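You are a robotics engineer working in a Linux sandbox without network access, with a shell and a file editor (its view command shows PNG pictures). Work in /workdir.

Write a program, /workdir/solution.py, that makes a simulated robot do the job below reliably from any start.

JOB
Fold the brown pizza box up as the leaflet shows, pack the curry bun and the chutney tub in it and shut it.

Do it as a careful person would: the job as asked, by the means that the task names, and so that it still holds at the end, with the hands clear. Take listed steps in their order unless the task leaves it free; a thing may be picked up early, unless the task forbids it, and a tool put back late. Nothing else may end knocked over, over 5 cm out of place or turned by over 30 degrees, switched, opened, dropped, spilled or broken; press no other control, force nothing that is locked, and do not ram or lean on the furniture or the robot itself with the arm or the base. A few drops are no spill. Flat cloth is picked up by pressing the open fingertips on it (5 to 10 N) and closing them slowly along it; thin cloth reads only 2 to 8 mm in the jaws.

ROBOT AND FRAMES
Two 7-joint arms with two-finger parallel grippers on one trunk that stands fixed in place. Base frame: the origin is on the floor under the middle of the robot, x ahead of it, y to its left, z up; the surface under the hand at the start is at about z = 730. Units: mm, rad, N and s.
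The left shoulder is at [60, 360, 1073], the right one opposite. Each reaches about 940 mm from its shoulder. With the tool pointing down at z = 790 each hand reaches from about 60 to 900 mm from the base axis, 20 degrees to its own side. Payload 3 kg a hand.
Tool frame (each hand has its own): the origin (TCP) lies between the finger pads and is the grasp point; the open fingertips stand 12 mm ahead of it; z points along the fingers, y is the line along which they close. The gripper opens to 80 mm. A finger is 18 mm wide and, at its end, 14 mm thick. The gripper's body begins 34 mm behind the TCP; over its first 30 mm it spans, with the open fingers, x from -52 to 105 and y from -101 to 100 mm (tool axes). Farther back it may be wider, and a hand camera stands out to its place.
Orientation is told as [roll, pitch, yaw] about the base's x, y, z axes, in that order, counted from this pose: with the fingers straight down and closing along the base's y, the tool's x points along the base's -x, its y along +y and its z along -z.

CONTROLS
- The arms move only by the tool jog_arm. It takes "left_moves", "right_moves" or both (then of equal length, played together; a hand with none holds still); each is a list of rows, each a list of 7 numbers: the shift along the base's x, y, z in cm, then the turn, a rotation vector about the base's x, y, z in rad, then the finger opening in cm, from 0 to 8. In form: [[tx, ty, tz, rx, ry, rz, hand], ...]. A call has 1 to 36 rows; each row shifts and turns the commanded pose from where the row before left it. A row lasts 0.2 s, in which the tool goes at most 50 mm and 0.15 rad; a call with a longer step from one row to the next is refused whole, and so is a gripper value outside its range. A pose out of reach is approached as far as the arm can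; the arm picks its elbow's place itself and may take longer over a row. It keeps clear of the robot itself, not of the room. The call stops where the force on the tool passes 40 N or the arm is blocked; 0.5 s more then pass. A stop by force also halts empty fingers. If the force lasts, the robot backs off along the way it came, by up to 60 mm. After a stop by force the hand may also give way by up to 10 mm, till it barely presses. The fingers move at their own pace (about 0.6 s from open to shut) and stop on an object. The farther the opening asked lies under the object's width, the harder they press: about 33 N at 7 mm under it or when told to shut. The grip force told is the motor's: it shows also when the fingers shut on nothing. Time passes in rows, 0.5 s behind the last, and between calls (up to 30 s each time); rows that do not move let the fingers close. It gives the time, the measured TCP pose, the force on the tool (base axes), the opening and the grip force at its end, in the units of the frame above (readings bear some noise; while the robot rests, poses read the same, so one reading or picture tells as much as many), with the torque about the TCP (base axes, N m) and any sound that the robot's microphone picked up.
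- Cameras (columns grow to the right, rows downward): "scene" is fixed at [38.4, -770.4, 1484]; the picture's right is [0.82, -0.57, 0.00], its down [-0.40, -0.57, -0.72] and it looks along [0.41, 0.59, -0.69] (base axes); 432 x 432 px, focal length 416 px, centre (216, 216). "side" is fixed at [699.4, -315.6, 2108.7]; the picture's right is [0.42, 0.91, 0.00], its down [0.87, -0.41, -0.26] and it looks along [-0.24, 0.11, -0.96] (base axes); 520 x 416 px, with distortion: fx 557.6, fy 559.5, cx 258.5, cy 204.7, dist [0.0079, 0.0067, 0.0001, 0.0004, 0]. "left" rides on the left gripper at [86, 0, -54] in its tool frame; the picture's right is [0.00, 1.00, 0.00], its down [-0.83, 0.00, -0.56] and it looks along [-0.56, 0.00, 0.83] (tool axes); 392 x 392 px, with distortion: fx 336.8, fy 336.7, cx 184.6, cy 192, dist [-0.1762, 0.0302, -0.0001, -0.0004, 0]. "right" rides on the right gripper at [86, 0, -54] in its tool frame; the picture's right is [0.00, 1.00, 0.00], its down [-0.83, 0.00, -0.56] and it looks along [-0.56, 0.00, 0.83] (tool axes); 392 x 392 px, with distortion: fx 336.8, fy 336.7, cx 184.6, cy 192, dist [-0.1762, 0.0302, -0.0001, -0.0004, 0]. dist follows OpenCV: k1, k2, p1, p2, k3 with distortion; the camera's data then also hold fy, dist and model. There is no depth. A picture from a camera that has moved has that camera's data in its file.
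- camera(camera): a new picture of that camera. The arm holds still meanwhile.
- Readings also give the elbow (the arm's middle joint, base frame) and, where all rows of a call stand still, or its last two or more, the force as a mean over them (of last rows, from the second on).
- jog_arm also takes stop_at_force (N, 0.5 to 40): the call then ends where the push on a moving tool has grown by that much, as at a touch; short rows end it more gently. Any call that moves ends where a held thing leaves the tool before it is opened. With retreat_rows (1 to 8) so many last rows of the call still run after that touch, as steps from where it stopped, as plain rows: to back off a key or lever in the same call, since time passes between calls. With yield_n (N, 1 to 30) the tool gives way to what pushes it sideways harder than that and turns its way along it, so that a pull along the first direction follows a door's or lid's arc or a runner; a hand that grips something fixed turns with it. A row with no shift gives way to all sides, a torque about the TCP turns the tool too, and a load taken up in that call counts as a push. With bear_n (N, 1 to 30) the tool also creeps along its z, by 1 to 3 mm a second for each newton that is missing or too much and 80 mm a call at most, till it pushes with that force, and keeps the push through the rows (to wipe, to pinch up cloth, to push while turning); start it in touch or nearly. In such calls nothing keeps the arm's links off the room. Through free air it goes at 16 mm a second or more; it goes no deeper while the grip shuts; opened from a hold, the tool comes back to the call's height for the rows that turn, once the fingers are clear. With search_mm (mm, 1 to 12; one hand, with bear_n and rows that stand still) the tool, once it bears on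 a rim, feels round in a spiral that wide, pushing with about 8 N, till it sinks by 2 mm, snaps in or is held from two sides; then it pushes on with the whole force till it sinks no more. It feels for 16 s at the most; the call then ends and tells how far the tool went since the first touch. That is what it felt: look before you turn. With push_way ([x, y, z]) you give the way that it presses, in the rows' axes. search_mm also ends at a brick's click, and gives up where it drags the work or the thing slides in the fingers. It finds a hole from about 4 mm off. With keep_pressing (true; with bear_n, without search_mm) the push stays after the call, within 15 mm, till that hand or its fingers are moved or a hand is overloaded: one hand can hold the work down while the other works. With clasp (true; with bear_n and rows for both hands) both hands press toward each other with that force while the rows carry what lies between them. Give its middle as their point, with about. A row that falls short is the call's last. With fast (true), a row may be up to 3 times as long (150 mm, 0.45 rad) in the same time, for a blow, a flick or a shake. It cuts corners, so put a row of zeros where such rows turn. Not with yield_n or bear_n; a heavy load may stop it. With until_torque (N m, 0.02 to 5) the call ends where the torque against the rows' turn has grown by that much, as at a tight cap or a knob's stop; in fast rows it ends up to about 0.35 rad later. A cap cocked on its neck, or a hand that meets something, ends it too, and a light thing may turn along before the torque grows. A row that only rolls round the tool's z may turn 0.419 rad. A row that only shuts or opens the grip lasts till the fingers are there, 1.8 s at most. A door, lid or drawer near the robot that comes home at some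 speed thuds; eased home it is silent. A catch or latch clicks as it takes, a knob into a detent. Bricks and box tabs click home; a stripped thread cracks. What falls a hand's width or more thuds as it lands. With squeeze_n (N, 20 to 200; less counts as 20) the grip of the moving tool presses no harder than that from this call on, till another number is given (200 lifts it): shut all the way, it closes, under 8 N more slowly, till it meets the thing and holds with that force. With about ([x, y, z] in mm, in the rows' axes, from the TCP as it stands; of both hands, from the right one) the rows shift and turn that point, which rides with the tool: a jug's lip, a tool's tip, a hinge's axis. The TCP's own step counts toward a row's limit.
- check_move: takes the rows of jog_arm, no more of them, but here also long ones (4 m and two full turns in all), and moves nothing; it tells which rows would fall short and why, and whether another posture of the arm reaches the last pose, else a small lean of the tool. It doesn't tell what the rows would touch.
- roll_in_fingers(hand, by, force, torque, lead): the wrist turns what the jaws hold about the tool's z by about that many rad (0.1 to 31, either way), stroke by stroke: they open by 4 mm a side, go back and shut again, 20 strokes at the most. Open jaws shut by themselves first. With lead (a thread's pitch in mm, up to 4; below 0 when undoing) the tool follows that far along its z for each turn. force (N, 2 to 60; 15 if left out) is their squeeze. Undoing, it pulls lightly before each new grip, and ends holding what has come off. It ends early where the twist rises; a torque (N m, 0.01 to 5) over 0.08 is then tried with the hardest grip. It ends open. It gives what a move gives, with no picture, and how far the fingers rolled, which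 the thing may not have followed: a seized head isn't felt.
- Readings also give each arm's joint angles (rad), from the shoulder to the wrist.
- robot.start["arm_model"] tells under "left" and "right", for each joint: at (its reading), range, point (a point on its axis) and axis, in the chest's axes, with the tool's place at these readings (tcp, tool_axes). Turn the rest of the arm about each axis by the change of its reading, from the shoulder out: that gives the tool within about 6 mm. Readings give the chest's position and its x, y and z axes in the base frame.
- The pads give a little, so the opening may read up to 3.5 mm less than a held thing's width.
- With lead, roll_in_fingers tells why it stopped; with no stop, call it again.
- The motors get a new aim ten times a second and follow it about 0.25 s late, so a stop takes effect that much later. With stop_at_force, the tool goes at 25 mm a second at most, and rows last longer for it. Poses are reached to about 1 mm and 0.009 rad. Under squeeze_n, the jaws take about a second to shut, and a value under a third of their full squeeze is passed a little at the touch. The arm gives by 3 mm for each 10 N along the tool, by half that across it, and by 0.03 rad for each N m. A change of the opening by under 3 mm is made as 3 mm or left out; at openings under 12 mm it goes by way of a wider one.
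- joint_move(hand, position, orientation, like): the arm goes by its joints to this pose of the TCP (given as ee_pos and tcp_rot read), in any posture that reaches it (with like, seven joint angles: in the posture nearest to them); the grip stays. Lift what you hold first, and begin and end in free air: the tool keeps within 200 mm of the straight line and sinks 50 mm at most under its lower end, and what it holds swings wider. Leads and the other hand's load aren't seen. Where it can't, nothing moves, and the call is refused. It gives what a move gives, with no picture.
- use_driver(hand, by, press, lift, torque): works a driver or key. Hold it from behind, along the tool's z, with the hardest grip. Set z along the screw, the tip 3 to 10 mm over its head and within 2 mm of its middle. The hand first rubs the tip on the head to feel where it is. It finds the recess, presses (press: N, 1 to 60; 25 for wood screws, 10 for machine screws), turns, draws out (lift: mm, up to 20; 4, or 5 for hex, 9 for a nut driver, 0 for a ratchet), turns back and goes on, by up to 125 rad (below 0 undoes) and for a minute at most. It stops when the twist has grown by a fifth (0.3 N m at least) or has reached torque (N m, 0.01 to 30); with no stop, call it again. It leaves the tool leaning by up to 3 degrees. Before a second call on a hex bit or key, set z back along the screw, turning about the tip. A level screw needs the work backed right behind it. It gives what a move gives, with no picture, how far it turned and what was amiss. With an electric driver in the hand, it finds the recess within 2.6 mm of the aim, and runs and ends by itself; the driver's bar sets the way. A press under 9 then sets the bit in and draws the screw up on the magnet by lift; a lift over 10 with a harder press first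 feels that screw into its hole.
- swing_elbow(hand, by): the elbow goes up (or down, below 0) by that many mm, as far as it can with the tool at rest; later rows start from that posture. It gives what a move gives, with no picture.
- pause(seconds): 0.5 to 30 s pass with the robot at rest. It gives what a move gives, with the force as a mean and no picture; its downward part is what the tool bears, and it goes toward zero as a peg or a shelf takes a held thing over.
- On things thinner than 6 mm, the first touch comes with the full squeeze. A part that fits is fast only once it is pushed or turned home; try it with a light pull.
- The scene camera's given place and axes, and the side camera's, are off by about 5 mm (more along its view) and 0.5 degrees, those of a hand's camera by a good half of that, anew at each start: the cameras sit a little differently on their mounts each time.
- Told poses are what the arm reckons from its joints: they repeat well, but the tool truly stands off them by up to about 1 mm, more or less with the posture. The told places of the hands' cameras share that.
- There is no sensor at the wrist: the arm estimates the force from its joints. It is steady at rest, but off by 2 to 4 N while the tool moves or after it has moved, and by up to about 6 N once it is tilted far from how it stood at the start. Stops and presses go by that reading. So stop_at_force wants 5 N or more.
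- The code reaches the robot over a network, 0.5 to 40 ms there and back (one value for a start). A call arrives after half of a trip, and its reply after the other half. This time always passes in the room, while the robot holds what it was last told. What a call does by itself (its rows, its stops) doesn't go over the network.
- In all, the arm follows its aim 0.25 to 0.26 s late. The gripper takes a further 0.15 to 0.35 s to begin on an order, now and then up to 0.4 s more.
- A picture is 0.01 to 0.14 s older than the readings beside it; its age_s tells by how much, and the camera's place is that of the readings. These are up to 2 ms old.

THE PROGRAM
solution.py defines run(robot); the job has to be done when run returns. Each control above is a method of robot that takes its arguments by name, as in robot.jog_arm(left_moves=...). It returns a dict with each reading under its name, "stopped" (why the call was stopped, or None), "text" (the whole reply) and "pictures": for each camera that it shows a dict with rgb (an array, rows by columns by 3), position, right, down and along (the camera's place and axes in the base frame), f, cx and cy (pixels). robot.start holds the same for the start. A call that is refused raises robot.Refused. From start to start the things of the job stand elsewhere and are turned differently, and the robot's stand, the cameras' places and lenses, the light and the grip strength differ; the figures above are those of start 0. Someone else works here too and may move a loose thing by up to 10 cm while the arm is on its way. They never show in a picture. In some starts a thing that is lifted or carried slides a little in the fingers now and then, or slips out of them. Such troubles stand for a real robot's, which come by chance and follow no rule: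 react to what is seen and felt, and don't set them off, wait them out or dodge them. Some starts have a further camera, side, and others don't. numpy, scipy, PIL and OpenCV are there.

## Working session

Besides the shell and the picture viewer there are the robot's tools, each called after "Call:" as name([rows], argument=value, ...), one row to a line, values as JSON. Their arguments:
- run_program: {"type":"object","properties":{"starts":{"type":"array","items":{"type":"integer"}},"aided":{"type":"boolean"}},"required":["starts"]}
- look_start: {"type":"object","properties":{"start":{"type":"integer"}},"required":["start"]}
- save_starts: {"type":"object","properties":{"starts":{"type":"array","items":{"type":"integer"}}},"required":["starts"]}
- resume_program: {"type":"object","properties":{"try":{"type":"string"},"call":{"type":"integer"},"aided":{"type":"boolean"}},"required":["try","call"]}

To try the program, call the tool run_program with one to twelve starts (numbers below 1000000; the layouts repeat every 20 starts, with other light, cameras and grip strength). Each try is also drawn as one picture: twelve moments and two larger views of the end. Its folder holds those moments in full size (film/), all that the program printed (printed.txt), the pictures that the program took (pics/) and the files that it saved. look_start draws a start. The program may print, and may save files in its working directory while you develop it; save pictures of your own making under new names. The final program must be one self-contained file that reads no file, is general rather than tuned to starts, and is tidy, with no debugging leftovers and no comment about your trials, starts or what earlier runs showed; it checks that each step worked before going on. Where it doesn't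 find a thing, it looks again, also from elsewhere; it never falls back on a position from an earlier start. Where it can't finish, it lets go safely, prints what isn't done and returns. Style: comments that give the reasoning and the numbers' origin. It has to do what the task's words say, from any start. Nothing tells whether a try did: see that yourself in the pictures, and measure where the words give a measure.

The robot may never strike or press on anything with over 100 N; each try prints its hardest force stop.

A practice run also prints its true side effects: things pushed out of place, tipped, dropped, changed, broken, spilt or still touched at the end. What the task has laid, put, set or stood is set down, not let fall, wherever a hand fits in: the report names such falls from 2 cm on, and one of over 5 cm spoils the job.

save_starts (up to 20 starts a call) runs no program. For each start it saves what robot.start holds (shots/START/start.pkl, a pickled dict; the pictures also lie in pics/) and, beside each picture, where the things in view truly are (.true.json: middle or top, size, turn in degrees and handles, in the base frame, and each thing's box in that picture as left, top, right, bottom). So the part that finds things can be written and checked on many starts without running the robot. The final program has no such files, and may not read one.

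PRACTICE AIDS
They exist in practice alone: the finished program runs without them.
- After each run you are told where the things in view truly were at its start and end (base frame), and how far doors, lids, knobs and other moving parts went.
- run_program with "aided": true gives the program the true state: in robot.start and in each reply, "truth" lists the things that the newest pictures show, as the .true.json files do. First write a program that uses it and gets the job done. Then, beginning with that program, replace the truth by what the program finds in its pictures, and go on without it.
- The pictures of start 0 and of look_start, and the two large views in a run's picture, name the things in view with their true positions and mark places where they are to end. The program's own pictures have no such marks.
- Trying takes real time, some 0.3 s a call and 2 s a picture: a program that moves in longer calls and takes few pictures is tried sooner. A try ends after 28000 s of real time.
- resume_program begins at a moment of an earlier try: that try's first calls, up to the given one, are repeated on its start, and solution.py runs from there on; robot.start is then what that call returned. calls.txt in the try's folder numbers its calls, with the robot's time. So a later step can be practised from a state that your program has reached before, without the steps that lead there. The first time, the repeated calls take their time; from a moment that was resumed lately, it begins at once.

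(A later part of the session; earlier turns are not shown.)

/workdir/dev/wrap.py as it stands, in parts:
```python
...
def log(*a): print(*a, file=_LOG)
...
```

```bash
cd /workdir; cat > lg <<'E'
#!/bin/bash
# lg run [pattern]: the log without picture lines and without the resting other hand
d=$(ls -d /workdir/runs/$1* | tail -1); grep -v " cam " $d/log.txt | grep -E "${2:-.}" | cut -c1-${3:-200}; grep -A12 Traceback $d/printed.txt; true
E
./lg 058
```

```text
== move the tray within reach t=288 elbows [array([ 284.,  304., 1304.]), array([ 114., -644., 1224.])]
[148] move_box R(470.6 -529.7 169.7) F(-0 -0 -0)
[149] look_from L(-0.4 60.2 170.0) F(-1 1 -1)
    fit 0.97 0.2s err(-0.1 -0.7 -0.1) Lbe 74/0
[151] pinch_side L(-91.9 -0.5 14.7) F(-1 0 -1)
[152] pinch_side L(-86.1 -0.2 8.2) F(-1 0 -1)
[153] pinch_side L(-86.2 0.2 8.7) F(0 0 0) g2.9/22.9N box<469 -221 731 2/0>
[154] move_box L(363.4 -135.7 8.7) F(-1 -1 3) g2.9/23.1N box<450 -135 732 0/0>
[155] unpinch L(-86.9 -0.0 8.7) F(-1 0 0)
[156] unpinch L(-86.5 0.5 74.1) F(-0 0 -1)
[157] fly_both L(0.3 110.0 169.9) F(-0 -0 -0) R(0.6 -131.3 169.1) F(-0 -1 -0)
    fit 0.94 0.3s err(-0.1 -0.4 -0.2) Lbe 0/74
== set the back ears t=307 elbows [array([ 249.,  336., 1338.]), array([ 161., -624., 1236.])]
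[160] fly_both L(0.2 54.8 90.2) F(-0 1 -1) R(-0.5 -130.2 169.2) F(-0 -0 -1)
    fit 0.94 0.4s err(-0.4 -0.7 -0.1)
[163] hold L(-0.1 54.4 12.0) F(-1 1 -1)
[164] hold L(0.1 54.8 3.2) F(-4 4 12)
[165] hold L(0.2 54.7 3.1) F(-5 6 16)
[166] fold_ears L(0.4 54.5 3.1) F(-2 4 15) R(0.1 -169.5 25.4) F(-0 -0 0)
[167] fold_ears L(0.4 54.4 3.1) F(-3 4 16) R(43.3 -133.1 20.3) F(1 -0 -1)
[168] fold_ears L(0.4 54.3 3.1) F(-2 4 16) R(32.6 -56.2 21.1) F(-1 -1 -1) Lbe=162
[169] wait L(0.6 54.3 3.0) F(-2 3 15)
[170] fold_ears L(0.6 54.2 3.0) F(-1 4 15) R(43.7 -170.9 20.6) F(0 0 -1) Lbe=96
[171] fold_ears L(0.6 54.2 3.0) F(-3 3 15) R(-42.8 -132.2 20.2) F(-0 -2 -0)
[172] fold_ears L(0.7 54.1 3.0) F(-2 2 15) R(-32.1 -56.5 20.9) F(0 -0 0) Rbe=161
[173] wait L(0.8 54.1 3.0) F(-2 2 15)
[174] fold_ears L(0.8 54.0 3.0) F(-3 2 16) R(-42.7 -170.7 19.7) F(0 1 0) Rbe=96
[175] fold_ears L(0.8 54.0 3.0) F(-2 2 15) R(-0.0 -170.8 75.4) F(-0 -2 -1)
[176] look_from L(0.9 54.0 3.0) F(-2 2 15) R(0.3 -131.3 169.9) F(0 -1 -0)
    fit 0.99 0.4s err(-0.1 -0.2 -0.3) Lbe 103/96 Rbe 103/96
== fold the near wing t=349 elbows [array([ 333.,  268., 1226.]), array([ 160., -624., 1238.])]
[178] release L(0.5 54.7 70.9) F(-0 0 -0)
[179] fly_both L(0.5 -119.3 169.7) F(0 0 -0) R(0.2 -296.0 90.5) F(-0 -0 -1)
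    fit 0.93 0.4s err(0.6 -0.8 -0.2)
[182] hold R(-0.5 -298.8 11.8) F(1 -1 -2)
[183] hold R(0.3 -297.9 3.1) F(-4 -2 20)
[184] hold R(0.4 -297.8 3.0) F(-6 -3 26)
[185] pry L(-85.8 -186.9 9.7) F(-2 -0 -0) R(0.4 -297.8 2.9) F(-6 -3 29)
[186] pry L(-83.3 -187.8 1.2) F(-1 0 0) R(0.5 -297.8 2.9) F(-6 -3 29)
[187] pry L(-80.1 -187.5 1.4) F(-28 13 10) g80.2/1.3N R(0.5 -297.8 2.9) F(-4 -3 27)
[188] pry L(-75.8 -187.1 4.4) F(4 0 3) box<452 -137 732 -2/0> STOP stopped in row 7 (left hand): the force on the tool passed its limit at 40 N (the readings are from after the 
!! fold the near wing Failed('stopped in row 7 (left hand): the force on the tool passed its limit at 40 N (the readings are from after the stop); the commanded pose is now the measured one')
[189] let_go L(-78.8 -187.4 4.5) F(1 1 5)
[190] let_go L(-82.3 -188.4 107.3) F(-1 1 -1)
[191] let_go R(1.2 -298.1 3.3) F(-2 -1 4)
[192] let_go R(0.6 -298.0 109.3) F(0 0 -1)
[193] go_home R(451.3 -432.9 230.4) F(-0 0 -1)
[194] take_posture R(470.5 -481.1 199.9) F(0 0 -1)
[195] go_home L(366.9 -323.4 229.6) F(-0 0 -2)
[196] take_posture L(470.0 59.3 199.9) F(-1 -0 -0)
[197] fly_both L(0.0 150.6 239.8) F(-0 2 -1) R(-1.0 -228.8 240.2) F(-0 -0 -0)
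    fit 0.98 0.3s err(-0.3 -0.4 0.3)
[200] fly_both L(0.9 -119.2 170.9) F(-1 -0 -1) R(-0.1 -298.8 89.9) F(1 -1 1)
    fit 0.89 0.4s err(-0.5 -0.0 0.4)
[203] hold R(-0.0 -297.5 11.4) F(1 -0 -0)
[204] hold R(0.3 -298.0 3.1) F(-4 -2 20)
[205] hold R(0.3 -298.0 3.0) F(-5 -3 28)
[206] pry L(-85.0 -188.1 10.6) F(-1 0 -1) R(0.4 -298.0 3.0) F(-4 -3 28)
[207] pry L(-83.5 -186.9 1.4) F(-2 2 3) R(0.4 -298.0 3.0) F(-4 -3 28)
[208] pry L(-74.9 -187.0 1.3) F(-21 9 8) g79.9/0.9N R(1.1 -298.4 3.2) F(-1 -4 26)
[209] pry L(-64.2 -185.9 19.5) F(-13 9 -1) g79.9/1.1N R(3.8 -299.1 3.1) F(8 -5 24) Rw=32 box<463 -139 732 -3/0>
[210] pry L(-83.4 -186.4 81.9) F(-1 -0 -0) R(3.5 -298.8 3.1) F(7 -4 25) Rw=10
[211] look_from L(0.1 -119.6 170.1) F(1 -1 0) R(3.2 -298.6 3.1) F(4 -5 26)
    fit 0.79 0.3s err(-1.3 -1.3 0.1) Rw 9/10
[213] bend L(-85.1 -187.4 9.6) F(-1 1 0) R(-2.3 -298.0 3.2) F(5 -4 26)
[214] bend L(-16.1 -187.6 13.9) F(0 -2 9) R(-1.9 -298.0 3.2) F(7 -4 25) Rw=159 box<465 -139 732 -4/0>
[215] wait R(-2.4 -297.7 3.2) F(5 -4 25) Rw=162
[216] bend L(-75.5 -186.0 77.8) F(-1 1 -1) R(-2.5 -297.7 3.2) F(5 -4 25) Rw=97
[217] look_from L(-74.9 -119.8 170.0) F(-1 0 -0) R(-2.5 -297.6 3.2) F(5 -4 24)
    fit 0.94 0.4s err(2.2 -0.3 -0.1) Rw 97/97
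== fold the far wing t=436 elbows [array([ 281.,  195., 1247.]), array([  66., -686., 1093.])]
[219] release R(-0.1 -297.7 70.2) F(1 -1 -1) box<463 -138 732 -4/0>
[220] fly_both L(0.4 -164.5 89.7) F(-0 -0 -1) R(0.7 -329.7 170.4) F(-0 -1 -0)
    fit 0.94 0.5s err(0.1 -0.7 0.4)
[223] hold L(-0.6 -165.1 12.0) F(-2 0 -1)
[224] hold L(1.4 -165.6 3.1) F(-3 5 13)
[225] hold L(1.7 -166.0 3.0) F(-6 6 21)
[226] hold L(1.7 -166.1 3.0) F(-5 7 24)
[227] hold L(1.7 -166.1 2.9) F(-6 7 26)
[228] pry L(1.7 -166.2 2.9) F(-5 7 26) R(84.4 -278.9 10.7) F(-1 -2 -0)
[229] pry L(1.8 -166.3 2.9) F(-5 7 26) R(83.3 -278.1 2.2) F(-1 -2 6)
[230] pry L(-1.6 -167.5 3.1) F(-12 8 28) R(72.0 -281.9 2.4) F(20 -7 3) box<466 -140 732 -5/0>
[231] pry L(-0.5 -168.8 2.9) F(-9 3 26) R(57.3 -278.6 22.5) F(0 -1 -1) Lw=11
[232] pry L(-0.4 -168.7 2.9) F(-8 2 25) R(83.1 -278.1 82.0) F(1 -0 -1)
[233] look_from L(-0.3 -168.9 2.9) F(-7 2 25) R(-0.7 -329.7 169.7) F(0 -0 -1)
    fit 0.99 0.2s err(-0.1 -0.9 -0.6) Lw 9/11
[235] bend L(-1.5 -166.3 2.9) F(-8 2 25) R(85.5 -278.5 9.7) F(1 0 -0)
[236] bend L(-1.9 -166.8 2.9) F(-7 -1 24) R(17.9 -277.9 14.7) F(-1 -1 16) Lw=152 box<468 -142 732 -6/0>
[237] wait L(-1.6 -166.7 2.9) F(-7 -1 23) R(17.9 -277.7 13.8) F(0 -1 14)
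[238] bend L(-1.5 -166.7 2.9) F(-7 -0 24) R(74.6 -277.9 78.5) F(0 0 -1) Lw=92
[239] look_from L(-1.5 -166.7 2.9) F(-7 -0 24) R(74.7 -329.4 171.1) F(0 0 -1)
    fit 0.96 0.4s err(1.5 -0.1 -0.1) Lw 86/92
== fold the flap t=491 elbows [array([ 278.,  117., 1086.]), array([  78., -676., 1155.])]
[241] release L(0.9 -164.3 69.7) F(-1 0 -1) box<468 -140 732 -6/0>
[242] fly_both L(-0.4 -185.4 90.0) F(-1 1 -1) R(0.2 -350.2 169.6) F(0 -0 -0)
    fit 0.90 0.5s err(-0.2 -0.5 0.4)
[245] hold L(0.3 -185.0 13.3) F(0 1 -0)
[246] hold L(0.1 -185.3 3.1) F(-3 4 13)
[247] hold L(0.9 -186.5 3.1) F(-6 7 21) g79.9/0.9N
[248] hold L(0.9 -186.5 3.1) F(-5 5 23)
[249] hold L(0.9 -186.5 3.0) F(-7 7 26)
[250] pry L(1.2 -186.9 3.0) F(-7 8 26) R(-0.8 -362.4 8.0) F(1 -1 -0) box<469 -142 732 -6/0>
[251] pry L(1.3 -186.8 3.0) F(-6 7 26) R(0.2 -362.7 0.4) F(-4 -1 7)
[252] pry L(1.3 -186.9 3.0) F(-7 8 26) R(-0.1 -356.5 0.5) F(-3 -18 9)
[253] pry L(2.0 -186.0 2.9) F(-6 9 26) R(0.9 -345.2 24.3) F(2 -16 9) fl=45
[254] pry L(2.1 -186.2 2.9) F(-5 8 26) R(-0.3 -362.4 79.5) F(1 -0 -1) fl=18
[255] look_from L(2.2 -186.4 2.9) F(-5 8 26) R(0.1 -350.1 169.6) F(-0 -1 0)
    fit 0.98 0.3s err(0.2 -1.9 0.4) fl 18/18
[257] bend L(0.1 -185.8 2.9) F(-5 7 26) R(0.0 -358.3 7.1) F(0 -1 -0)
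[258] bend L(-0.1 -185.8 3.0) F(-4 6 25) R(0.6 -296.3 19.5) F(-0 -2 3) fl=142
[259] bend L(-0.1 -185.8 3.0) F(-4 6 25) R(0.5 -348.9 75.7) F(1 -0 -2) fl=72
[260] look_from L(-0.1 -185.9 3.0) F(-4 6 25) R(0.7 -349.1 170.5) F(2 0 -2)
    fit 0.51 0.5s err(0.3 -2.7 -0.6) fl 56/72
== raise back wall and lid t=525 elbows [array([ 252.,   97., 1053.]), array([  -8., -670., 1152.])]
[262] release L(-1.4 -184.9 69.3) F(-1 2 -2)
[263] fly_both L(0.3 54.1 90.7) F(-1 -1 -0) R(0.8 -251.0 169.6) F(-1 -1 0)
    fit 0.96 0.5s err(0.0 -0.2 0.4)
[266] hold L(0.4 55.6 12.5) F(-1 1 -1)
[267] hold L(0.6 54.5 3.2) F(-3 3 11)
[268] hold L(0.7 54.5 3.1) F(-4 4 15)
[269] raise_lid L(0.7 54.4 3.1) F(-4 4 15) R(80.4 -274.6 63.2) F(1 -0 1)
[270] raise_lid L(0.8 54.3 3.1) F(-4 3 15) R(82.8 -261.8 13.9) F(1 -0 0)
[271] raise_lid R(82.8 -262.4 14.5) F(2 0 1) g2.6/23.6N Lw=90 STOP stopped in row 2 (left hand): the force on the tool passed its limit at 40 N (the readings are from after the 
!! raise back wall and lid Failed('stopped in row 2 (left hand): the force on the tool passed its limit at 40 N (the readings are from after the stop); the commanded pose is now the measured one')
[272] let_go L(1.1 54.1 3.2) F(-1 0 -1)
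[273] let_go L(0.3 54.8 110.3) F(-1 0 0)
[274] let_go R(82.8 -262.5 14.5) F(1 -0 -0)
[275] let_go R(82.1 -261.5 109.5) F(0 -1 0)
[276] go_home R(524.7 -410.5 230.9) F(0 -1 -0)
[277] take_posture R(469.8 -480.1 200.2) F(-0 0 0)
[278] go_home L(475.9 -87.7 229.6) F(-1 1 -3)
[279] take_posture L(470.6 59.6 199.7) F(-1 0 0)
[280] fly_both L(-0.1 149.8 240.3) F(-0 0 -0) R(0.2 -229.9 240.1) F(0 -1 -1)
    fit 0.99 0.5s err(0.1 -0.8 0.2)
[283] fly_both L(-1.1 56.1 89.1) F(-1 -0 -1) R(-0.6 -250.3 169.8) F(-0 -0 -1)
    fit 0.97 0.5s err(0.0 -0.6 0.2)
[286] hold L(0.4 54.4 12.5) F(-1 1 0)
[287] hold L(-0.0 54.6 3.2) F(-5 2 11)
[288] hold L(-0.0 54.6 3.2) F(-5 3 14)
[289] hold L(-0.0 54.6 3.1) F(-5 3 16)
[290] raise_lid L(0.9 53.9 3.2) F(-4 2 15) R(81.6 -273.9 63.1) F(0 -1 0)
[291] raise_lid L(0.9 53.8 3.2) F(-4 3 16) R(82.0 -262.7 13.8) F(1 -1 1)
[292] raise_lid L(1.0 53.9 3.2) F(-3 2 15) R(82.6 -263.2 14.2) F(2 -4 1) g2.9/22.9N
[293] raise_lid L(1.4 53.3 3.2) F(-1 1 15) R(82.9 -245.0 78.4) F(1 1 1) g2.6/23.2N lid=7 box<471 -143 731 -6/0>
[294] raise_lid L(1.3 53.2 3.2) F(-1 1 14) R(82.1 -245.7 76.8) F(-1 -0 -1) lid=-1
[295] raise_lid L(1.3 53.2 3.2) F(-0 1 14) R(82.3 -243.6 127.2) F(-0 -0 -1)
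[296] look_from L(1.2 53.5 3.2) F(-1 0 13) R(0.2 -301.2 170.6) F(0 0 -1) bw=17
    fit 0.89 0.4s err(-0.7 -1.1 -0.0) bw 17/17
[298] raise_lid L(0.1 54.3 3.2) F(-1 1 15) R(1.1 -342.3 40.5) F(-1 -1 0) g6.7/1.3N
[299] raise_lid L(0.1 54.4 3.2) F(-1 0 14) R(-0.4 -65.1 196.7) F(0 -2 0) bw=91 lid=12
[300] wait L(0.1 54.4 3.2) F(-1 1 13)
[301] raise_lid L(0.1 54.3 3.2) F(-1 1 13) R(-0.3 -305.9 172.7) F(1 -1 -2) bw=42 lid=0
[302] release L(0.2 55.5 69.0) F(-0 1 -2)
[303] fly_both L(0.1 130.6 170.9) F(-0 1 -1) R(-0.6 -319.6 200.4) F(1 -0 -1)
    fit 0.95 0.8s err(0.4 -0.9 -0.1) bw 42/42
== pack the curry bun t=620 elbows [array([ 265.,  345., 1327.]), array([   1., -635., 1239.])]
[306] search L(617.0 120.1 149.9) F(-2 0 -0)
[308] hover L(20.6 0.7 84.7) F(-0 -0 -1)
[310] pack L(-0.7 -0.3 50.2) F(1 -0 -1)
[311] pack L(0.7 -0.2 17.1) F(1 -1 -1)
[312] pack L(0.5 -0.3 17.3) F(1 -1 -2) g39.6/11.9N STOP stopped in row 4 (left hand): the held thing left the tool; the commanded pose is now the measured one
[313] pack L(0.4 0.3 61.6) F(1 -1 -2) bun<612 98 757 141/0>
[314] pack L(-24.7 -4.4 61.0) F(0 0 -1)
[315] pack L(-23.8 -5.0 13.3) F(-1 -0 -2)
[316] pack L(-23.6 -5.0 8.9) F(-1 0 -1)
[317] pack L(-23.6 -5.0 8.9) F(-1 0 -1)
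[318] pack L(-23.7 -4.9 90.7) F(-1 0 -2)
[319] pack L(-0.2 29.1 150.7) F(-1 -0 -2)
    fit 0.90 0.6s err(0.6 -1.2 0.2)
!! pack the curry bun Failed('it does not lie inside the tray')
[322] let_go L(0.0 29.6 150.6) F(-1 -0 -2)
[323] let_go L(0.5 30.4 150.5) F(-1 0 -2)
[324] let_go R(0.9 -320.6 200.5) F(-1 -1 -0)
[325] let_go R(0.9 -320.6 200.5) F(-1 -1 -0)
[326] take_posture R(470.1 -480.8 199.8) F(-0 0 -1)
[327] go_home L(473.2 -111.9 230.4) F(-2 1 -1)
[328] take_posture L(470.4 60.3 199.8) F(-1 1 0)
[329] fly_both L(0.6 149.8 240.4) F(-1 -0 -2) R(-0.3 -228.8 240.4) F(-1 -2 -2)
    fit 0.91 0.5s err(-0.8 -1.5 -0.0) Lw 83/90
[332] search L(399.2 164.0 259.5) F(-2 -1 -1)
[334] hover L(19.8 -0.3 85.9) F(2 -2 -0)
[336] hover L(20.0 -0.7 84.1) F(0 -1 -2)
[338] pack L(-0.1 0.5 50.8) F(1 -1 -1)
[339] pack L(0.0 -0.1 12.4) F(0 -1 -0) STOP stopped in row 4 (left hand): the force on the tool passed its limit at 40 N (the readings are from after the 
!! pack the curry bun Failed('stopped in row 4 (left hand): the force on the tool passed its limit at 40 N (the readings are from after the stop); the commanded pose is now the measured one')
[340] let_go L(0.0 -0.1 12.4) F(0 -0 -1)
[341] let_go L(-0.2 -0.5 109.6) F(-0 -2 -2)
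[342] let_go R(467.7 159.2 240.4) F(0 1 -1)
[343] let_go R(467.7 159.2 240.4) F(0 1 -1)
real time 644 s
```

```bash
cd /workdir; ls; wc -l src/*; cat mk; cat lg; cat src/a_head.py src/b_box.py
```

```text
dev
lg
mk
pics
pv
runs
shots
solution.py
src
start0
tmp
   50 src/a_head.py
  111 src/b_box.py
  253 src/c_sight.py
   56 src/c_things.py
  127 src/d_hands.py
  555 src/e_job.py
 1152 total
#!/usr/bin/env python3
"""mk final | mk [trust=1] [until=word] [tries=n] [run=057_start4 after=word] [extra=file]"""
import sys, glob, pickle, base64, os
os.chdir('/workdir')
src = ''.join(open(f).read() for f in sorted(glob.glob('src/*.py')))
if sys.argv[1:] != ['final']:
    o = dict(a.split('=') for a in sys.argv[1:])
    src += open('dev/wrap.py').read() + f"TRUST = {o.get('trust', 0)}; UNTIL = {o.get('until', '').replace('_', ' ')!r}; TRIES = {o.get('tries', 0)}\n"
    if 'run' in o:
        d = glob.glob(f"runs/{o['run']}*")[0]; f, = glob.glob(f"{d}/state_*{o['after']}*.pkl"); b = open(f, 'rb').read()
        print('resume', d[5:], 'call', pickle.loads(b)['n'])
        src += f'STATE = _pickle.loads(_b64.b64decode({base64.b64encode(b)!r}))\n'
    else: src += 'STATE = None\n'
    src += open('dev/devjob.py').read()
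    if 'extra' in o: src += open(o['extra']).read()
open('solution.py', 'w').write(src); compile(src, 'solution.py', 'exec')
#!/bin/bash
# lg run [pattern]: the log without picture lines and without the resting other hand
d=$(ls -d /workdir/runs/$1* | tail -1); grep -v " cam " $d/log.txt | grep -E "${2:-.}" | cut -c1-${3:-200}; grep -A12 Traceback $d/printed.txt; true
import math

import cv2
import numpy as np
from scipy.optimize import least_squares
from scipy.spatial.transform import Rotation

TABLE_Z = 730.0        # told by the task
TIP_AHEAD = 12.0       # the fingertips stand this far ahead of the TCP
OPEN = 80.0            # widest opening of the jaws
FINGER_THICK = 14.0    # along the closing line
FINGER_WIDE = 18.0     # across it
LEFT, RIGHT = 'left', 'right'


class Failed(Exception):
    """A step did not come off."""


def cos_sin(degrees):
    return math.cos(math.radians(degrees)), math.sin(math.radians(degrees))


def turn_x(degrees):
    c, s = cos_sin(degrees)
    return np.array([[1, 0, 0], [0, c, -s], [0, s, c]])


def turn_y(degrees):
    c, s = cos_sin(degrees)
    return np.array([[c, 0, s], [0, 1, 0], [-s, 0, c]])


def turn_z(degrees):
    c, s = cos_sin(degrees)
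    return np.array([[c, -s, 0], [s, c, 0], [0, 0, 1]])


def vec(*numbers):
    return np.array(numbers, float)


def unit(vectors):
    return vectors / np.linalg.norm(vectors, axis=-1, keepdims=True)


# Tool axes with the fingers straight down. Turned by a quarter, with its camera toward its own
# shoulder's side, a hand takes only 52 mm of room toward the other one, and its jaws close along u.
DOWN = np.diag([-1.0, 1.0, -1.0])
ACROSS = {LEFT: turn_z(-90) @ DOWN, RIGHT: turn_z(90) @ DOWN}


# --------------------------------------------------------------------------------------- the box
# Box frame: the origin is on the table under the middle of the base, v points to the front wall,
# u to the side that is farther from the robot, w up. Sizes are measured on the flat blank.

CARD = 3.0                      # thickness; the creases turn about the middle of it
BASE_U, BASE_V = 86.4, 91.6     # creases round the base
SIDE_V, SIDE_DEEP = 88.0, 43.4  # half length and depth of a side; the ears hang on its ends
FRONT_EDGE_V = 183.0            # free edge of front wall, wall top and inner wall
LID_V, FLAP_V = -134.6, -307.5  # creases at the two ends of the lid
WING_U, WING_DEEP = 81.8, 35.2
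FLAP_DEEP = 34.7
WALL_TOP = 46.6                 # height of the folded front wall
FAR, NEAR = 1, -1               # sign of u
FRONT, BACK = 1, -1             # sign of v


class Panel:
    """A flat convex piece of the blank. Its first two corners lie on the crease to its parent."""

    def __init__(self, parent, corners):
        self.parent = parent
        corners = np.array(corners, float)
        edges = np.roll(corners, -1, axis=0) - corners
        normals = unit(edges) @ [[0, -1], [1, 0]]
        normals *= np.sign((corners[0] - corners.mean(axis=0)) @ normals[0])
        self.corners, self.normals, self.limits = corners, normals, (corners * normals).sum(axis=1)
        self.pivot = vec(*corners[0], CARD / 2)
        self.axis = np.cross([*-normals[0], 0], [0, 0, 1])
        spots = [(corner + edge * part, normal)
                 for corner, edge, normal, length in zip(corners, edges, normals, np.linalg.norm(edges, axis=1))
                 for part in np.arange(2.5, length - 2, 3) / length]
        self.rim, self.outward = (np.array(column) for column in zip(*spots))


def _panels():
    def strip(u0, v0, u1, v1):
        return [(-u0, v0), (u0, v0), (u1, v1), (-u1, v1)]

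    panels = {'base': Panel(None, strip(BASE_U, -BASE_V, BASE_U, BASE_V)),
              'front wall': Panel('base', strip(87.8, BASE_V, 87.8, 134.7)),
              'wall top': Panel('front wall', strip(85.5, 134.7, 85.5, 141.6)),
              'inner wall': Panel('wall top', strip(84.3, 141.6, 81.4, FRONT_EDGE_V)),
              'back wall': Panel('base', strip(87.8, -BASE_V, 87.8, LID_V)),
              'lid': Panel('back wall', strip(82.4, LID_V, 82.4, FLAP_V)),
              'flap': Panel('lid', strip(77.2, FLAP_V, 65.2, FLAP_V - FLAP_DEEP))}
    side, wing = BASE_U + SIDE_DEEP, WING_U + WING_DEEP
    for sign in (FAR, NEAR):
        def mirrored(*corners):
            return [(sign * u, v) for u, v in corners]

        panels['side', sign] = Panel('base', mirrored(
            (BASE_U, -SIDE_V), (BASE_U, SIDE_V), (side, SIDE_V), (side, -SIDE_V)))
        panels['tab', sign] = Panel('inner wall', mirrored(
            (32, FRONT_EDGE_V), (64, FRONT_EDGE_V), (63, 185.9), (33, 185.9)))
        panels['wing', sign] = Panel('lid', mirrored(
            (WING_U, -301.6), (WING_U, -139.8), (94.5, -144.9), (105, -156), (wing, -178), (wing, -287.2)))
        for end, tip in ((FRONT, 144.7), (BACK, 138.6)):
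            panels['ear', sign, end] = Panel(('side', sign), mirrored(
                (89.3, end * SIDE_V), (127.8, end * SIDE_V), (127.8, end * (tip - 20)), (117.8, end * tip),
                (89.3, end * tip)))
    return panels


PANELS = _panels()


class Box:
    """Where the box lies ('x', 'y', 'yaw') and how far each panel is folded up, in degrees."""

    PLACE = ('x', 'y', 'yaw')

    def __init__(self, values=()):
        self.values = {**dict.fromkeys((*self.PLACE, *PANELS), 0.0), **dict(values)}

    def __getitem__(self, name):
        return self.values[name]

    def but(self, changes):
        return Box({**self.values, **dict(changes)})

    @property
    def place(self):
        return vec(*(self[name] for name in self.PLACE))

    def frames(self):
        """For each panel the turn and shift that take it from the flat blank to the base frame."""
        frames = {'base': (turn_z(self['yaw']), vec(self['x'], self['y'], TABLE_Z))}
        for name, panel in PANELS.items():
            if panel.parent:
                turn, shift = frames[panel.parent]
                fold = cv2.Rodrigues(panel.axis * math.radians(self[name]))[0]
                frames[name] = turn @ fold, shift + turn @ (panel.pivot - fold @ panel.pivot)
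        return frames

    def faces(self, eye):
        """For each panel: its frame, the eye in that frame and the height of the face seen from there."""
        for name, (turn, shift) in self.frames().items():
            own_eye = turn.T @ (eye - shift)
            yield name, turn, shift, own_eye, CARD * (own_eye[2] > CARD / 2)

    def covers(self, eye, rays):
        """Which of the rays meet a face of the card."""
        hit = np.zeros(len(rays), bool)
        for name, turn, _, own_eye, height in self.faces(eye):
            own_rays = rays @ turn
            reach = (height - own_eye[2]) / (own_rays[:, 2] + 1e-12)
            spots = own_eye[:2] + reach[:, None] * own_rays[:, :2]
            hit |= (reach > 0) & (spots @ PANELS[name].normals.T <= PANELS[name].limits).all(axis=1)
        return hit
```

```bash
cd /workdir; cat src/c_sight.py src/c_things.py
```

```text
# ---------------------------------------------------------------------------------------- seeing

class Camera:
    """What is learnt about a hand camera: its colour cast and how far it sits off its told place."""

    MOUNT_ERROR = vec(3, 3, 3, 0.005, 0.005, 0.005)     # mm and rad: a good half of 5 mm and 0.5 degrees

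    def __init__(self):
        self.gains = None
        self.offset = np.zeros(6)

    def balance(self, rgb):
        """The table is grey and fills most of the first picture: make it so."""
        rgb = np.asarray(rgb, np.float32)
        if self.gains is None:
            top = rgb.max(axis=2)
            pale = rgb[(top > 60) & (top < 240) & (rgb.min(axis=2) > 0.72 * top)]
            self.gains = np.median(pale[:, 1:2] / pale, axis=0)
        return rgb * self.gains


def hand_blocks(opening, own):
    """Blocks in the tool frame (low and high corner) that enclose a hand, with a few mm to spare."""
    blocks = [((-13, opening / 2 - 4, -15), (13, opening / 2 + 19, 16)),
              ((-15, opening / 2 - 4, -45), (15, opening / 2 + 32, -15))]
    blocks += [((x0, -y1, z0), (x1, -y0, z1)) for (x0, y0, z0), (x1, y1, z1) in blocks]
    return blocks if own else blocks + [((-55, -105, -110), (110, 105, -30)), ((-110, -110, -400), (110, 110, -110))]


def card_coloured(rgb):
    """Card has about 35 % less blue than green (less so where the picture is nearly burnt out) and 20 % less
    green than red. The table and the leaflet are paler, the board and the floor redder."""
    red, green, blue = np.moveaxis(rgb, -1, 0)
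    return (green - blue > np.minimum(0.17 * green + 3, 25)) & (green > 0.66 * red) & (green < 1.05 * red)


class Picture:
    """A hand camera's picture, with the places of both hands at that moment."""

    def __init__(self, camera, data, hands):
        self.camera = camera
        self.rgb = camera.balance(data['rgb'])
        self.yellow = self.rgb[..., 1] - self.rgb[..., 2]
        self.told_eye = vec(*data['position'])
        self.told_axes = np.column_stack([data['right'], data['down'], data['along']])
        self.focal, self.centre = vec(data['f'], data['fy']), vec(data['cx'], data['cy']) - 0.5
        self.lens = vec(*data['dist'])
        self.hands = hands      # (TCP, tool axes, blocks) of each

    def view(self):
        offset = self.camera.offset
        return self.told_eye + self.told_axes @ offset[:3], self.told_axes @ cv2.Rodrigues(offset[3:])[0]

    def project(self, points):
        """Columns and rows of points; far off the picture for those that are out of view."""
        eye, axes = self.view()
        x, y, z = np.moveaxis((points - eye) @ axes, -1, 0)
        ahead = np.hypot(x, y) < 1.1 * z
        x, y = x / np.where(ahead, z, np.inf), y / np.where(ahead, z, np.inf)
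        k1, k2, p1, p2, k3 = self.lens
        r2 = x * x + y * y
        scale = 1 + r2 * (k1 + r2 * (k2 + r2 * k3))
        bent = np.stack([x * scale + 2 * p1 * x * y + p2 * (r2 + 2 * x * x),
                         y * scale + 2 * p2 * x * y + p1 * (r2 + 2 * y * y)], axis=-1)
        return np.where(ahead[..., None], self.centre + self.focal * bent, -1e3)

    def rays(self, pixels):
        matrix = np.array([[self.focal[0], 0, self.centre[0]], [0, self.focal[1], self.centre[1]], [0, 0, 1]])
        flat = cv2.undistortPoints(np.asarray(pixels, float).reshape(-1, 1, 2), matrix, self.lens)[:, 0]
        return unit(np.column_stack([flat, np.ones(len(flat))]) @ self.view()[1].T)

    def hidden(self, rays):
        """Which of the rays meet a hand."""
        hit = np.zeros(rays.shape[:-1], bool)
        for tcp, tool, blocks in self.hands:
            eye, own_rays = tool.T @ (self.view()[0] - tcp), rays @ tool + 1e-12
            for low, high in blocks:
                a, b = (low - eye) / own_rays, (high - eye) / own_rays
                hit |= np.maximum(np.minimum(a, b).max(axis=-1), 0) < np.maximum(a, b).min(axis=-1)
        return hit

    def within(self, pixels, margin=1):
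        return ((pixels > margin) & (pixels < np.array(self.yellow.shape[::-1]) - 1 - margin)).all(axis=-1)

    def grid(self, step=4):
        """Rays through a grid of pixels that no hand hides, and whether each shows card."""
        rows, columns = np.mgrid[step // 2:self.rgb.shape[0]:step, step // 2:self.rgb.shape[1]:step].reshape(2, -1)
        rays = self.rays(np.column_stack([columns, rows]))
        clear = ~self.hidden(rays)
        return rays[clear], card_coloured(self.rgb[rows, columns])[clear]


def sample(image, pixels):
    return cv2.remap(image, pixels.astype(np.float32), None, cv2.INTER_LINEAR, borderMode=cv2.BORDER_REPLICATE)


class Outline:
    """The points of a box's rim that stand out against the background in one picture, each matched
    with the place nearby where the card's colour really ends."""

    def __init__(self, box, picture, reach):
        self.picture = picture
        eye = picture.view()[0]
        owners, own_points, along, outward = [], [], [], []
        for index, (name, turn, shift, own_eye, height) in enumerate(box.faces(eye)):
            panel = PANELS[name]
            owners.append(np.full(len(panel.rim), index))
            own_points.append(np.column_stack([panel.rim, np.full(len(panel.rim), height)]))
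            outward.append(panel.outward @ turn[:, :2].T)
            along.append(np.cross(outward[-1], turn[:, 2]))
        self.owners, self.own_points, along, outward = map(np.concatenate, (owners, own_points, along, outward))

        points = self.points(box)
        pixels, rays = picture.project(points), unit(points - eye)
        aside = unit(np.cross(rays, along))
        aside *= np.sign((aside * outward).sum(axis=1, keepdims=True))
        pixel, gap = 1 / picture.focal[0], 5 / np.linalg.norm(points - eye, axis=1, keepdims=True)
        keep = picture.within(pixels, 4) & box.covers(eye, rays - 3 * pixel * aside)
        for angle in (pixel, gap / 2, gap, 5 * pixel):      # slits under 5 mm show no background
            keep &= ~box.covers(eye, rays + angle * aside)
        keep &= ~picture.hidden(rays)
        self.owners, self.own_points, pixels = self.owners[keep], self.own_points[keep], pixels[keep]
        self.normals = unit((picture.project(points + along)[keep] - pixels) @ [[0, -1], [1, 0]])
        self.normals *= np.sign((self.normals * (picture.project(points + aside)[keep] - pixels)).sum(axis=1, keepdims=True))
        self.targets, self.found = self._match(pixels, reach) if keep.any() else (pixels, np.zeros(0, bool))

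    def _match(self, pixels, reach):
        """The steepest fall of yellow along each normal, within reach pixels."""
        steps = np.arange(-reach - 3, reach + 3.1, 0.5)
        profile = sample(self.picture.yellow, pixels[:, None] + steps[:, None] * self.normals[:, None])
        fall = cv2.filter2D(profile, -1, np.array([[1, 2, 2, 1.5, 0, -1.5, -2, -2, -1]]) / 6.5)
        best = 6 + np.argmax(fall[:, 6:-6] * (1 - 0.3 * (steps[6:-6] / reach) ** 2), axis=1)
        before, peak, after = (fall[np.arange(len(best)), best + i] for i in (-1, 0, 1))
        fine = np.clip(0.25 * (after - before) / np.maximum(2 * peak - before - after, 1e-3), -0.5, 0.5)
        targets = pixels + (steps[best] + fine)[:, None] * self.normals
        inside = sample(self.picture.rgb, (targets - 2.5 * self.normals)[:, None])[:, 0]
        return targets, card_coloured(inside) & (peak > 0.3 * (inside[:, 1] - inside[:, 2])) & (peak > 6)

    def points(self, box):
        turns, shifts = map(np.array, zip(*box.frames().values()))
        return np.einsum('nij,nj->ni', turns[self.owners], self.own_points) + shifts[self.owners]

    def misses(self, box):
        """How many pixels the matched points lie off the rim of this box."""
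        return ((self.picture.project(self.points(box)) - self.targets) * self.normals).sum(axis=1)[self.found]


def fit_box(box, pictures, loose, cameras=(), reaches=(16, 8, 4, 3)):
    """Fits the values named in loose (name: how far it may be off) and the given cameras' offsets to the
    pictures. Returns the box and the share of its rim that then lies on an edge."""
    names = list(loose)
    guess = np.concatenate([[box[name] for name in names], np.zeros(6 * len(cameras))])
    spread = np.concatenate([[loose[name] for name in names], *[Camera.MOUNT_ERROR] * len(cameras)])
    values = np.concatenate([guess[:len(names)], *[camera.offset for camera in cameras]])

    def take(values):
        for camera, offset in zip(cameras, values[len(names):].reshape(-1, 6)):
            camera.offset = offset.copy()
        return box.but(zip(names, values))

    for reach in reaches:
        outlines = [Outline(take(values), picture, reach) for picture in pictures]

        def errors(values):
            # Neighbouring points err alike, so each counts less than its own 0.3 pixel would suggest.
            trial = take(values)
            misses = np.concatenate([outline.misses(trial) for outline in outlines])
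            return np.concatenate([misses / (1 + (4 * misses / reach) ** 2) ** 0.4, (values - guess) / spread])

        values = least_squares(errors, values, x_scale=spread, max_nfev=12).x
    box = take(values)
    on_edge = sum((np.abs(outline.misses(box)) < 2).sum() for outline in outlines)
    return box, on_edge / max(sum(len(outline.found) for outline in outlines), 100)


def agreement(box, grids):
    """Pixels of card that this box would cover, less those of background that it would."""
    return sum((2 * card[box.covers(eye, rays)] - 1).sum() for eye, rays, card in grids)


def sweep(box, pictures, choices):
    """Sets each value (name: what to try) in turn to what agrees best with the pictures; of equally
    good ones, to that nearest to its present value."""
    grids = [(picture.view()[0], *picture.grid()) for picture in pictures]
    for name, values in choices:
        box = max((box.but({name: value}) for value in values),
                  key=lambda trial: agreement(trial, grids) - 0.1 * abs(trial[name] - box[name]))
    return box


class TopView:
    """Several pictures laid out on the table's plane: rows run along x, columns along y."""

    CELL = 2.0
    CORNER = vec(100, -800)
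    SHAPE = (400, 700)

    def __init__(self, pictures, height=0.0):
        self.places = self.CORNER + self.CELL * np.moveaxis(np.indices(self.SHAPE), 0, -1)
        points = np.dstack([self.places, np.full(self.SHAPE, TABLE_Z + height)])
        self.rgb, self.contrast = np.zeros((*self.SHAPE, 3), np.float32), np.zeros(self.SHAPE, np.float32)
        nearest = np.full(self.SHAPE, np.inf)
        for picture in pictures:
            rays, pixels = points - picture.view()[0], picture.project(points)
            distance = np.linalg.norm(rays, axis=-1)
            better = picture.within(pixels, 3) & (distance < nearest)
            better[better] = ~picture.hidden(rays[better])
            nearest[better] = distance[better]
            self.rgb[better] = sample(picture.rgb, pixels)[better]
            # Change of brightness across 3 pixels, as a share of it: the same in light and shade.
            grey = np.log(cv2.GaussianBlur(picture.rgb[..., 1], (0, 0), 1.0) + 25)
            self.contrast[better] = sample(cv2.morphologyEx(grey, cv2.MORPH_GRADIENT, np.ones((3, 3))), pixels)[better]
        self.seen = np.isfinite(nearest)

    def footprint(self, box):
        """Cells under the box."""
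        mask = np.zeros(self.SHAPE, np.uint8)
        for name, (turn, shift) in box.frames().items():
            corners = PANELS[name].corners @ turn[:2, :2].T + shift[:2]
            cv2.fillConvexPoly(mask, np.rint((corners - self.CORNER) / self.CELL).astype(np.int32)[:, ::-1], 1)
        return mask

    def find_box(self, box):
        """The place where the box, folded as given, covers most card and has least round it."""
        card = np.where(card_coloured(self.rgb), 1, -1).astype(np.float32) * self.seen
        half = 190      # cells: the blank reaches 350 mm from the middle of its base
        card = cv2.copyMakeBorder(card, half, half, half, half, cv2.BORDER_CONSTANT, value=0)
        x, y = self.CORNER + self.CELL * half

        def best_at(yaw):
            inner = self.footprint(box.but({'x': x, 'y': y, 'yaw': yaw}))[:2 * half + 1, :2 * half + 1]
            pattern = 2.0 * inner - cv2.dilate(inner, np.ones((21, 21)))
            _, score, _, (column, row) = cv2.minMaxLoc(cv2.matchTemplate(card, pattern.astype(np.float32), cv2.TM_CCORR))
            return score, *self.places[row, column], yaw

        rough = max(map(best_at, range(-180, 180, 6)))[3]
        return box.but(zip(Box.PLACE, max(map(best_at, range(rough - 4, rough + 5)))[1:]))

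    def table_edge(self):
        """The x at which the grey table begins."""
        grey = self.seen & (self.rgb.min(axis=2) > 0.75 * self.rgb.max(axis=2)) & (self.rgb[..., 1] > 60)
        table = (grey | card_coloured(self.rgb)).sum(axis=1) > 0.6 * self.seen.sum(axis=1)
        deep = np.convolve(table, np.ones(30), 'valid') == 30
        return self.places[np.argmax(deep), 0, 0]

    def clutter(self, box):
        """Places of the sharp edges on the table that are not the box's own; shadows are softer."""
        sharp = (self.contrast > 0.16) & ~cv2.dilate(self.footprint(box), np.ones((9, 9))).astype(bool)
        sharp &= self.places[..., 0] > self.table_edge() + 12
        _, labels, stats, _ = cv2.connectedComponentsWithStats(sharp.astype(np.uint8))
        return self.places[sharp & (stats[labels, cv2.CC_STAT_AREA] > 15)]


# ------------------------------------------------------------------------------- the bun and the tub

def bun_coloured(rgb):
    """The crust has hardly any blue; board and card have over half as much as green, the floor little green."""
    red, green, blue = np.moveaxis(rgb, -1, 0)
    return (blue < 0.47 * green) & (green > 0.52 * red) & (green < 0.92 * red) & (green > 30)


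def lid_coloured(rgb):
    red, green, blue = np.moveaxis(rgb, -1, 0)
    return (green > 1.15 * red + 5) & (green > 1.12 * blue + 5)


class Thing:
    """A thing to pack. Its coloured part is close to an ellipsoid with the given half axes (the first one
    the longest), whose middle stands that high over the thing's foot."""

    def __init__(self, name, coloured, half_axes, middle):
        self.name, self.coloured, self.half_axes, self.middle = name, coloured, vec(*half_axes), middle

    def find(self, picture):
        """Foot (x, y, height over the table) and yaw of the patch that has the thing's shape, or None."""
        mask = self.coloured(cv2.GaussianBlur(picture.rgb, (0, 0), 1.0)).astype(np.uint8)
        mask = cv2.morphologyEx(mask, cv2.MORPH_OPEN, np.ones((3, 3)))
        fits = []
        for contour in cv2.findContours(mask, cv2.RETR_EXTERNAL, cv2.CHAIN_APPROX_NONE)[0]:
            if cv2.contourArea(contour) > 250:
                # Glare bites notches out of the patch: only points on its hull are on the true outline.
                hull, pixels = cv2.convexHull(contour), contour[:, 0].astype(float)
                pixels = pixels[[cv2.pointPolygonTest(hull, tuple(pixel), True) < 1.5 for pixel in pixels]]
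                rays = picture.rays(pixels)
                own = picture.within(pixels, 2) & ~picture.hidden(rays)
                if own.sum() > 0.6 * cv2.arcLength(hull, True) / 1.1:
                    fits.append(self._fit(picture.view()[0], rays[own]))
        fits = [(miss, place) for miss, place in fits if miss < 0.03 and -25 < place[2] < 40]
        return min(fits, key=lambda fit: fit[0])[1] if fits else None

    def _fit(self, eye, rays):
        """Squeezed so that the ellipsoid is a ball of radius 1, each ray of the outline grazes it."""
        def misses(place):
            squeeze = turn_z(place[3]) / self.half_axes
            to_middle = (place[:3] + (0, 0, TABLE_Z + self.middle) - eye) @ squeeze
            return np.linalg.norm(np.cross(unit(rays @ squeeze), to_middle), axis=1) - 1

        spots = eye[:2] + rays[:, :2] * (TABLE_Z + self.middle - eye[2]) / np.minimum(rays[:, 2:], -0.1)
        longest = np.linalg.eigh(np.cov(spots.T))[1][:, 1]
        guess = vec(*spots.mean(axis=0), 0, math.degrees(math.atan2(longest[1], longest[0])))
        fit = least_squares(misses, guess, loss='cauchy', f_scale=0.03, max_nfev=30)
        return np.median(np.abs(fit.fun)), fit.x


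BOARD = 12.0        # thickness of the serving board
BUN = Thing('curry bun', bun_coloured, (50.5, 26, 15), 15)
TUB = Thing('chutney tub', lid_coloured, (23.5, 23.5, 4), 27)
```

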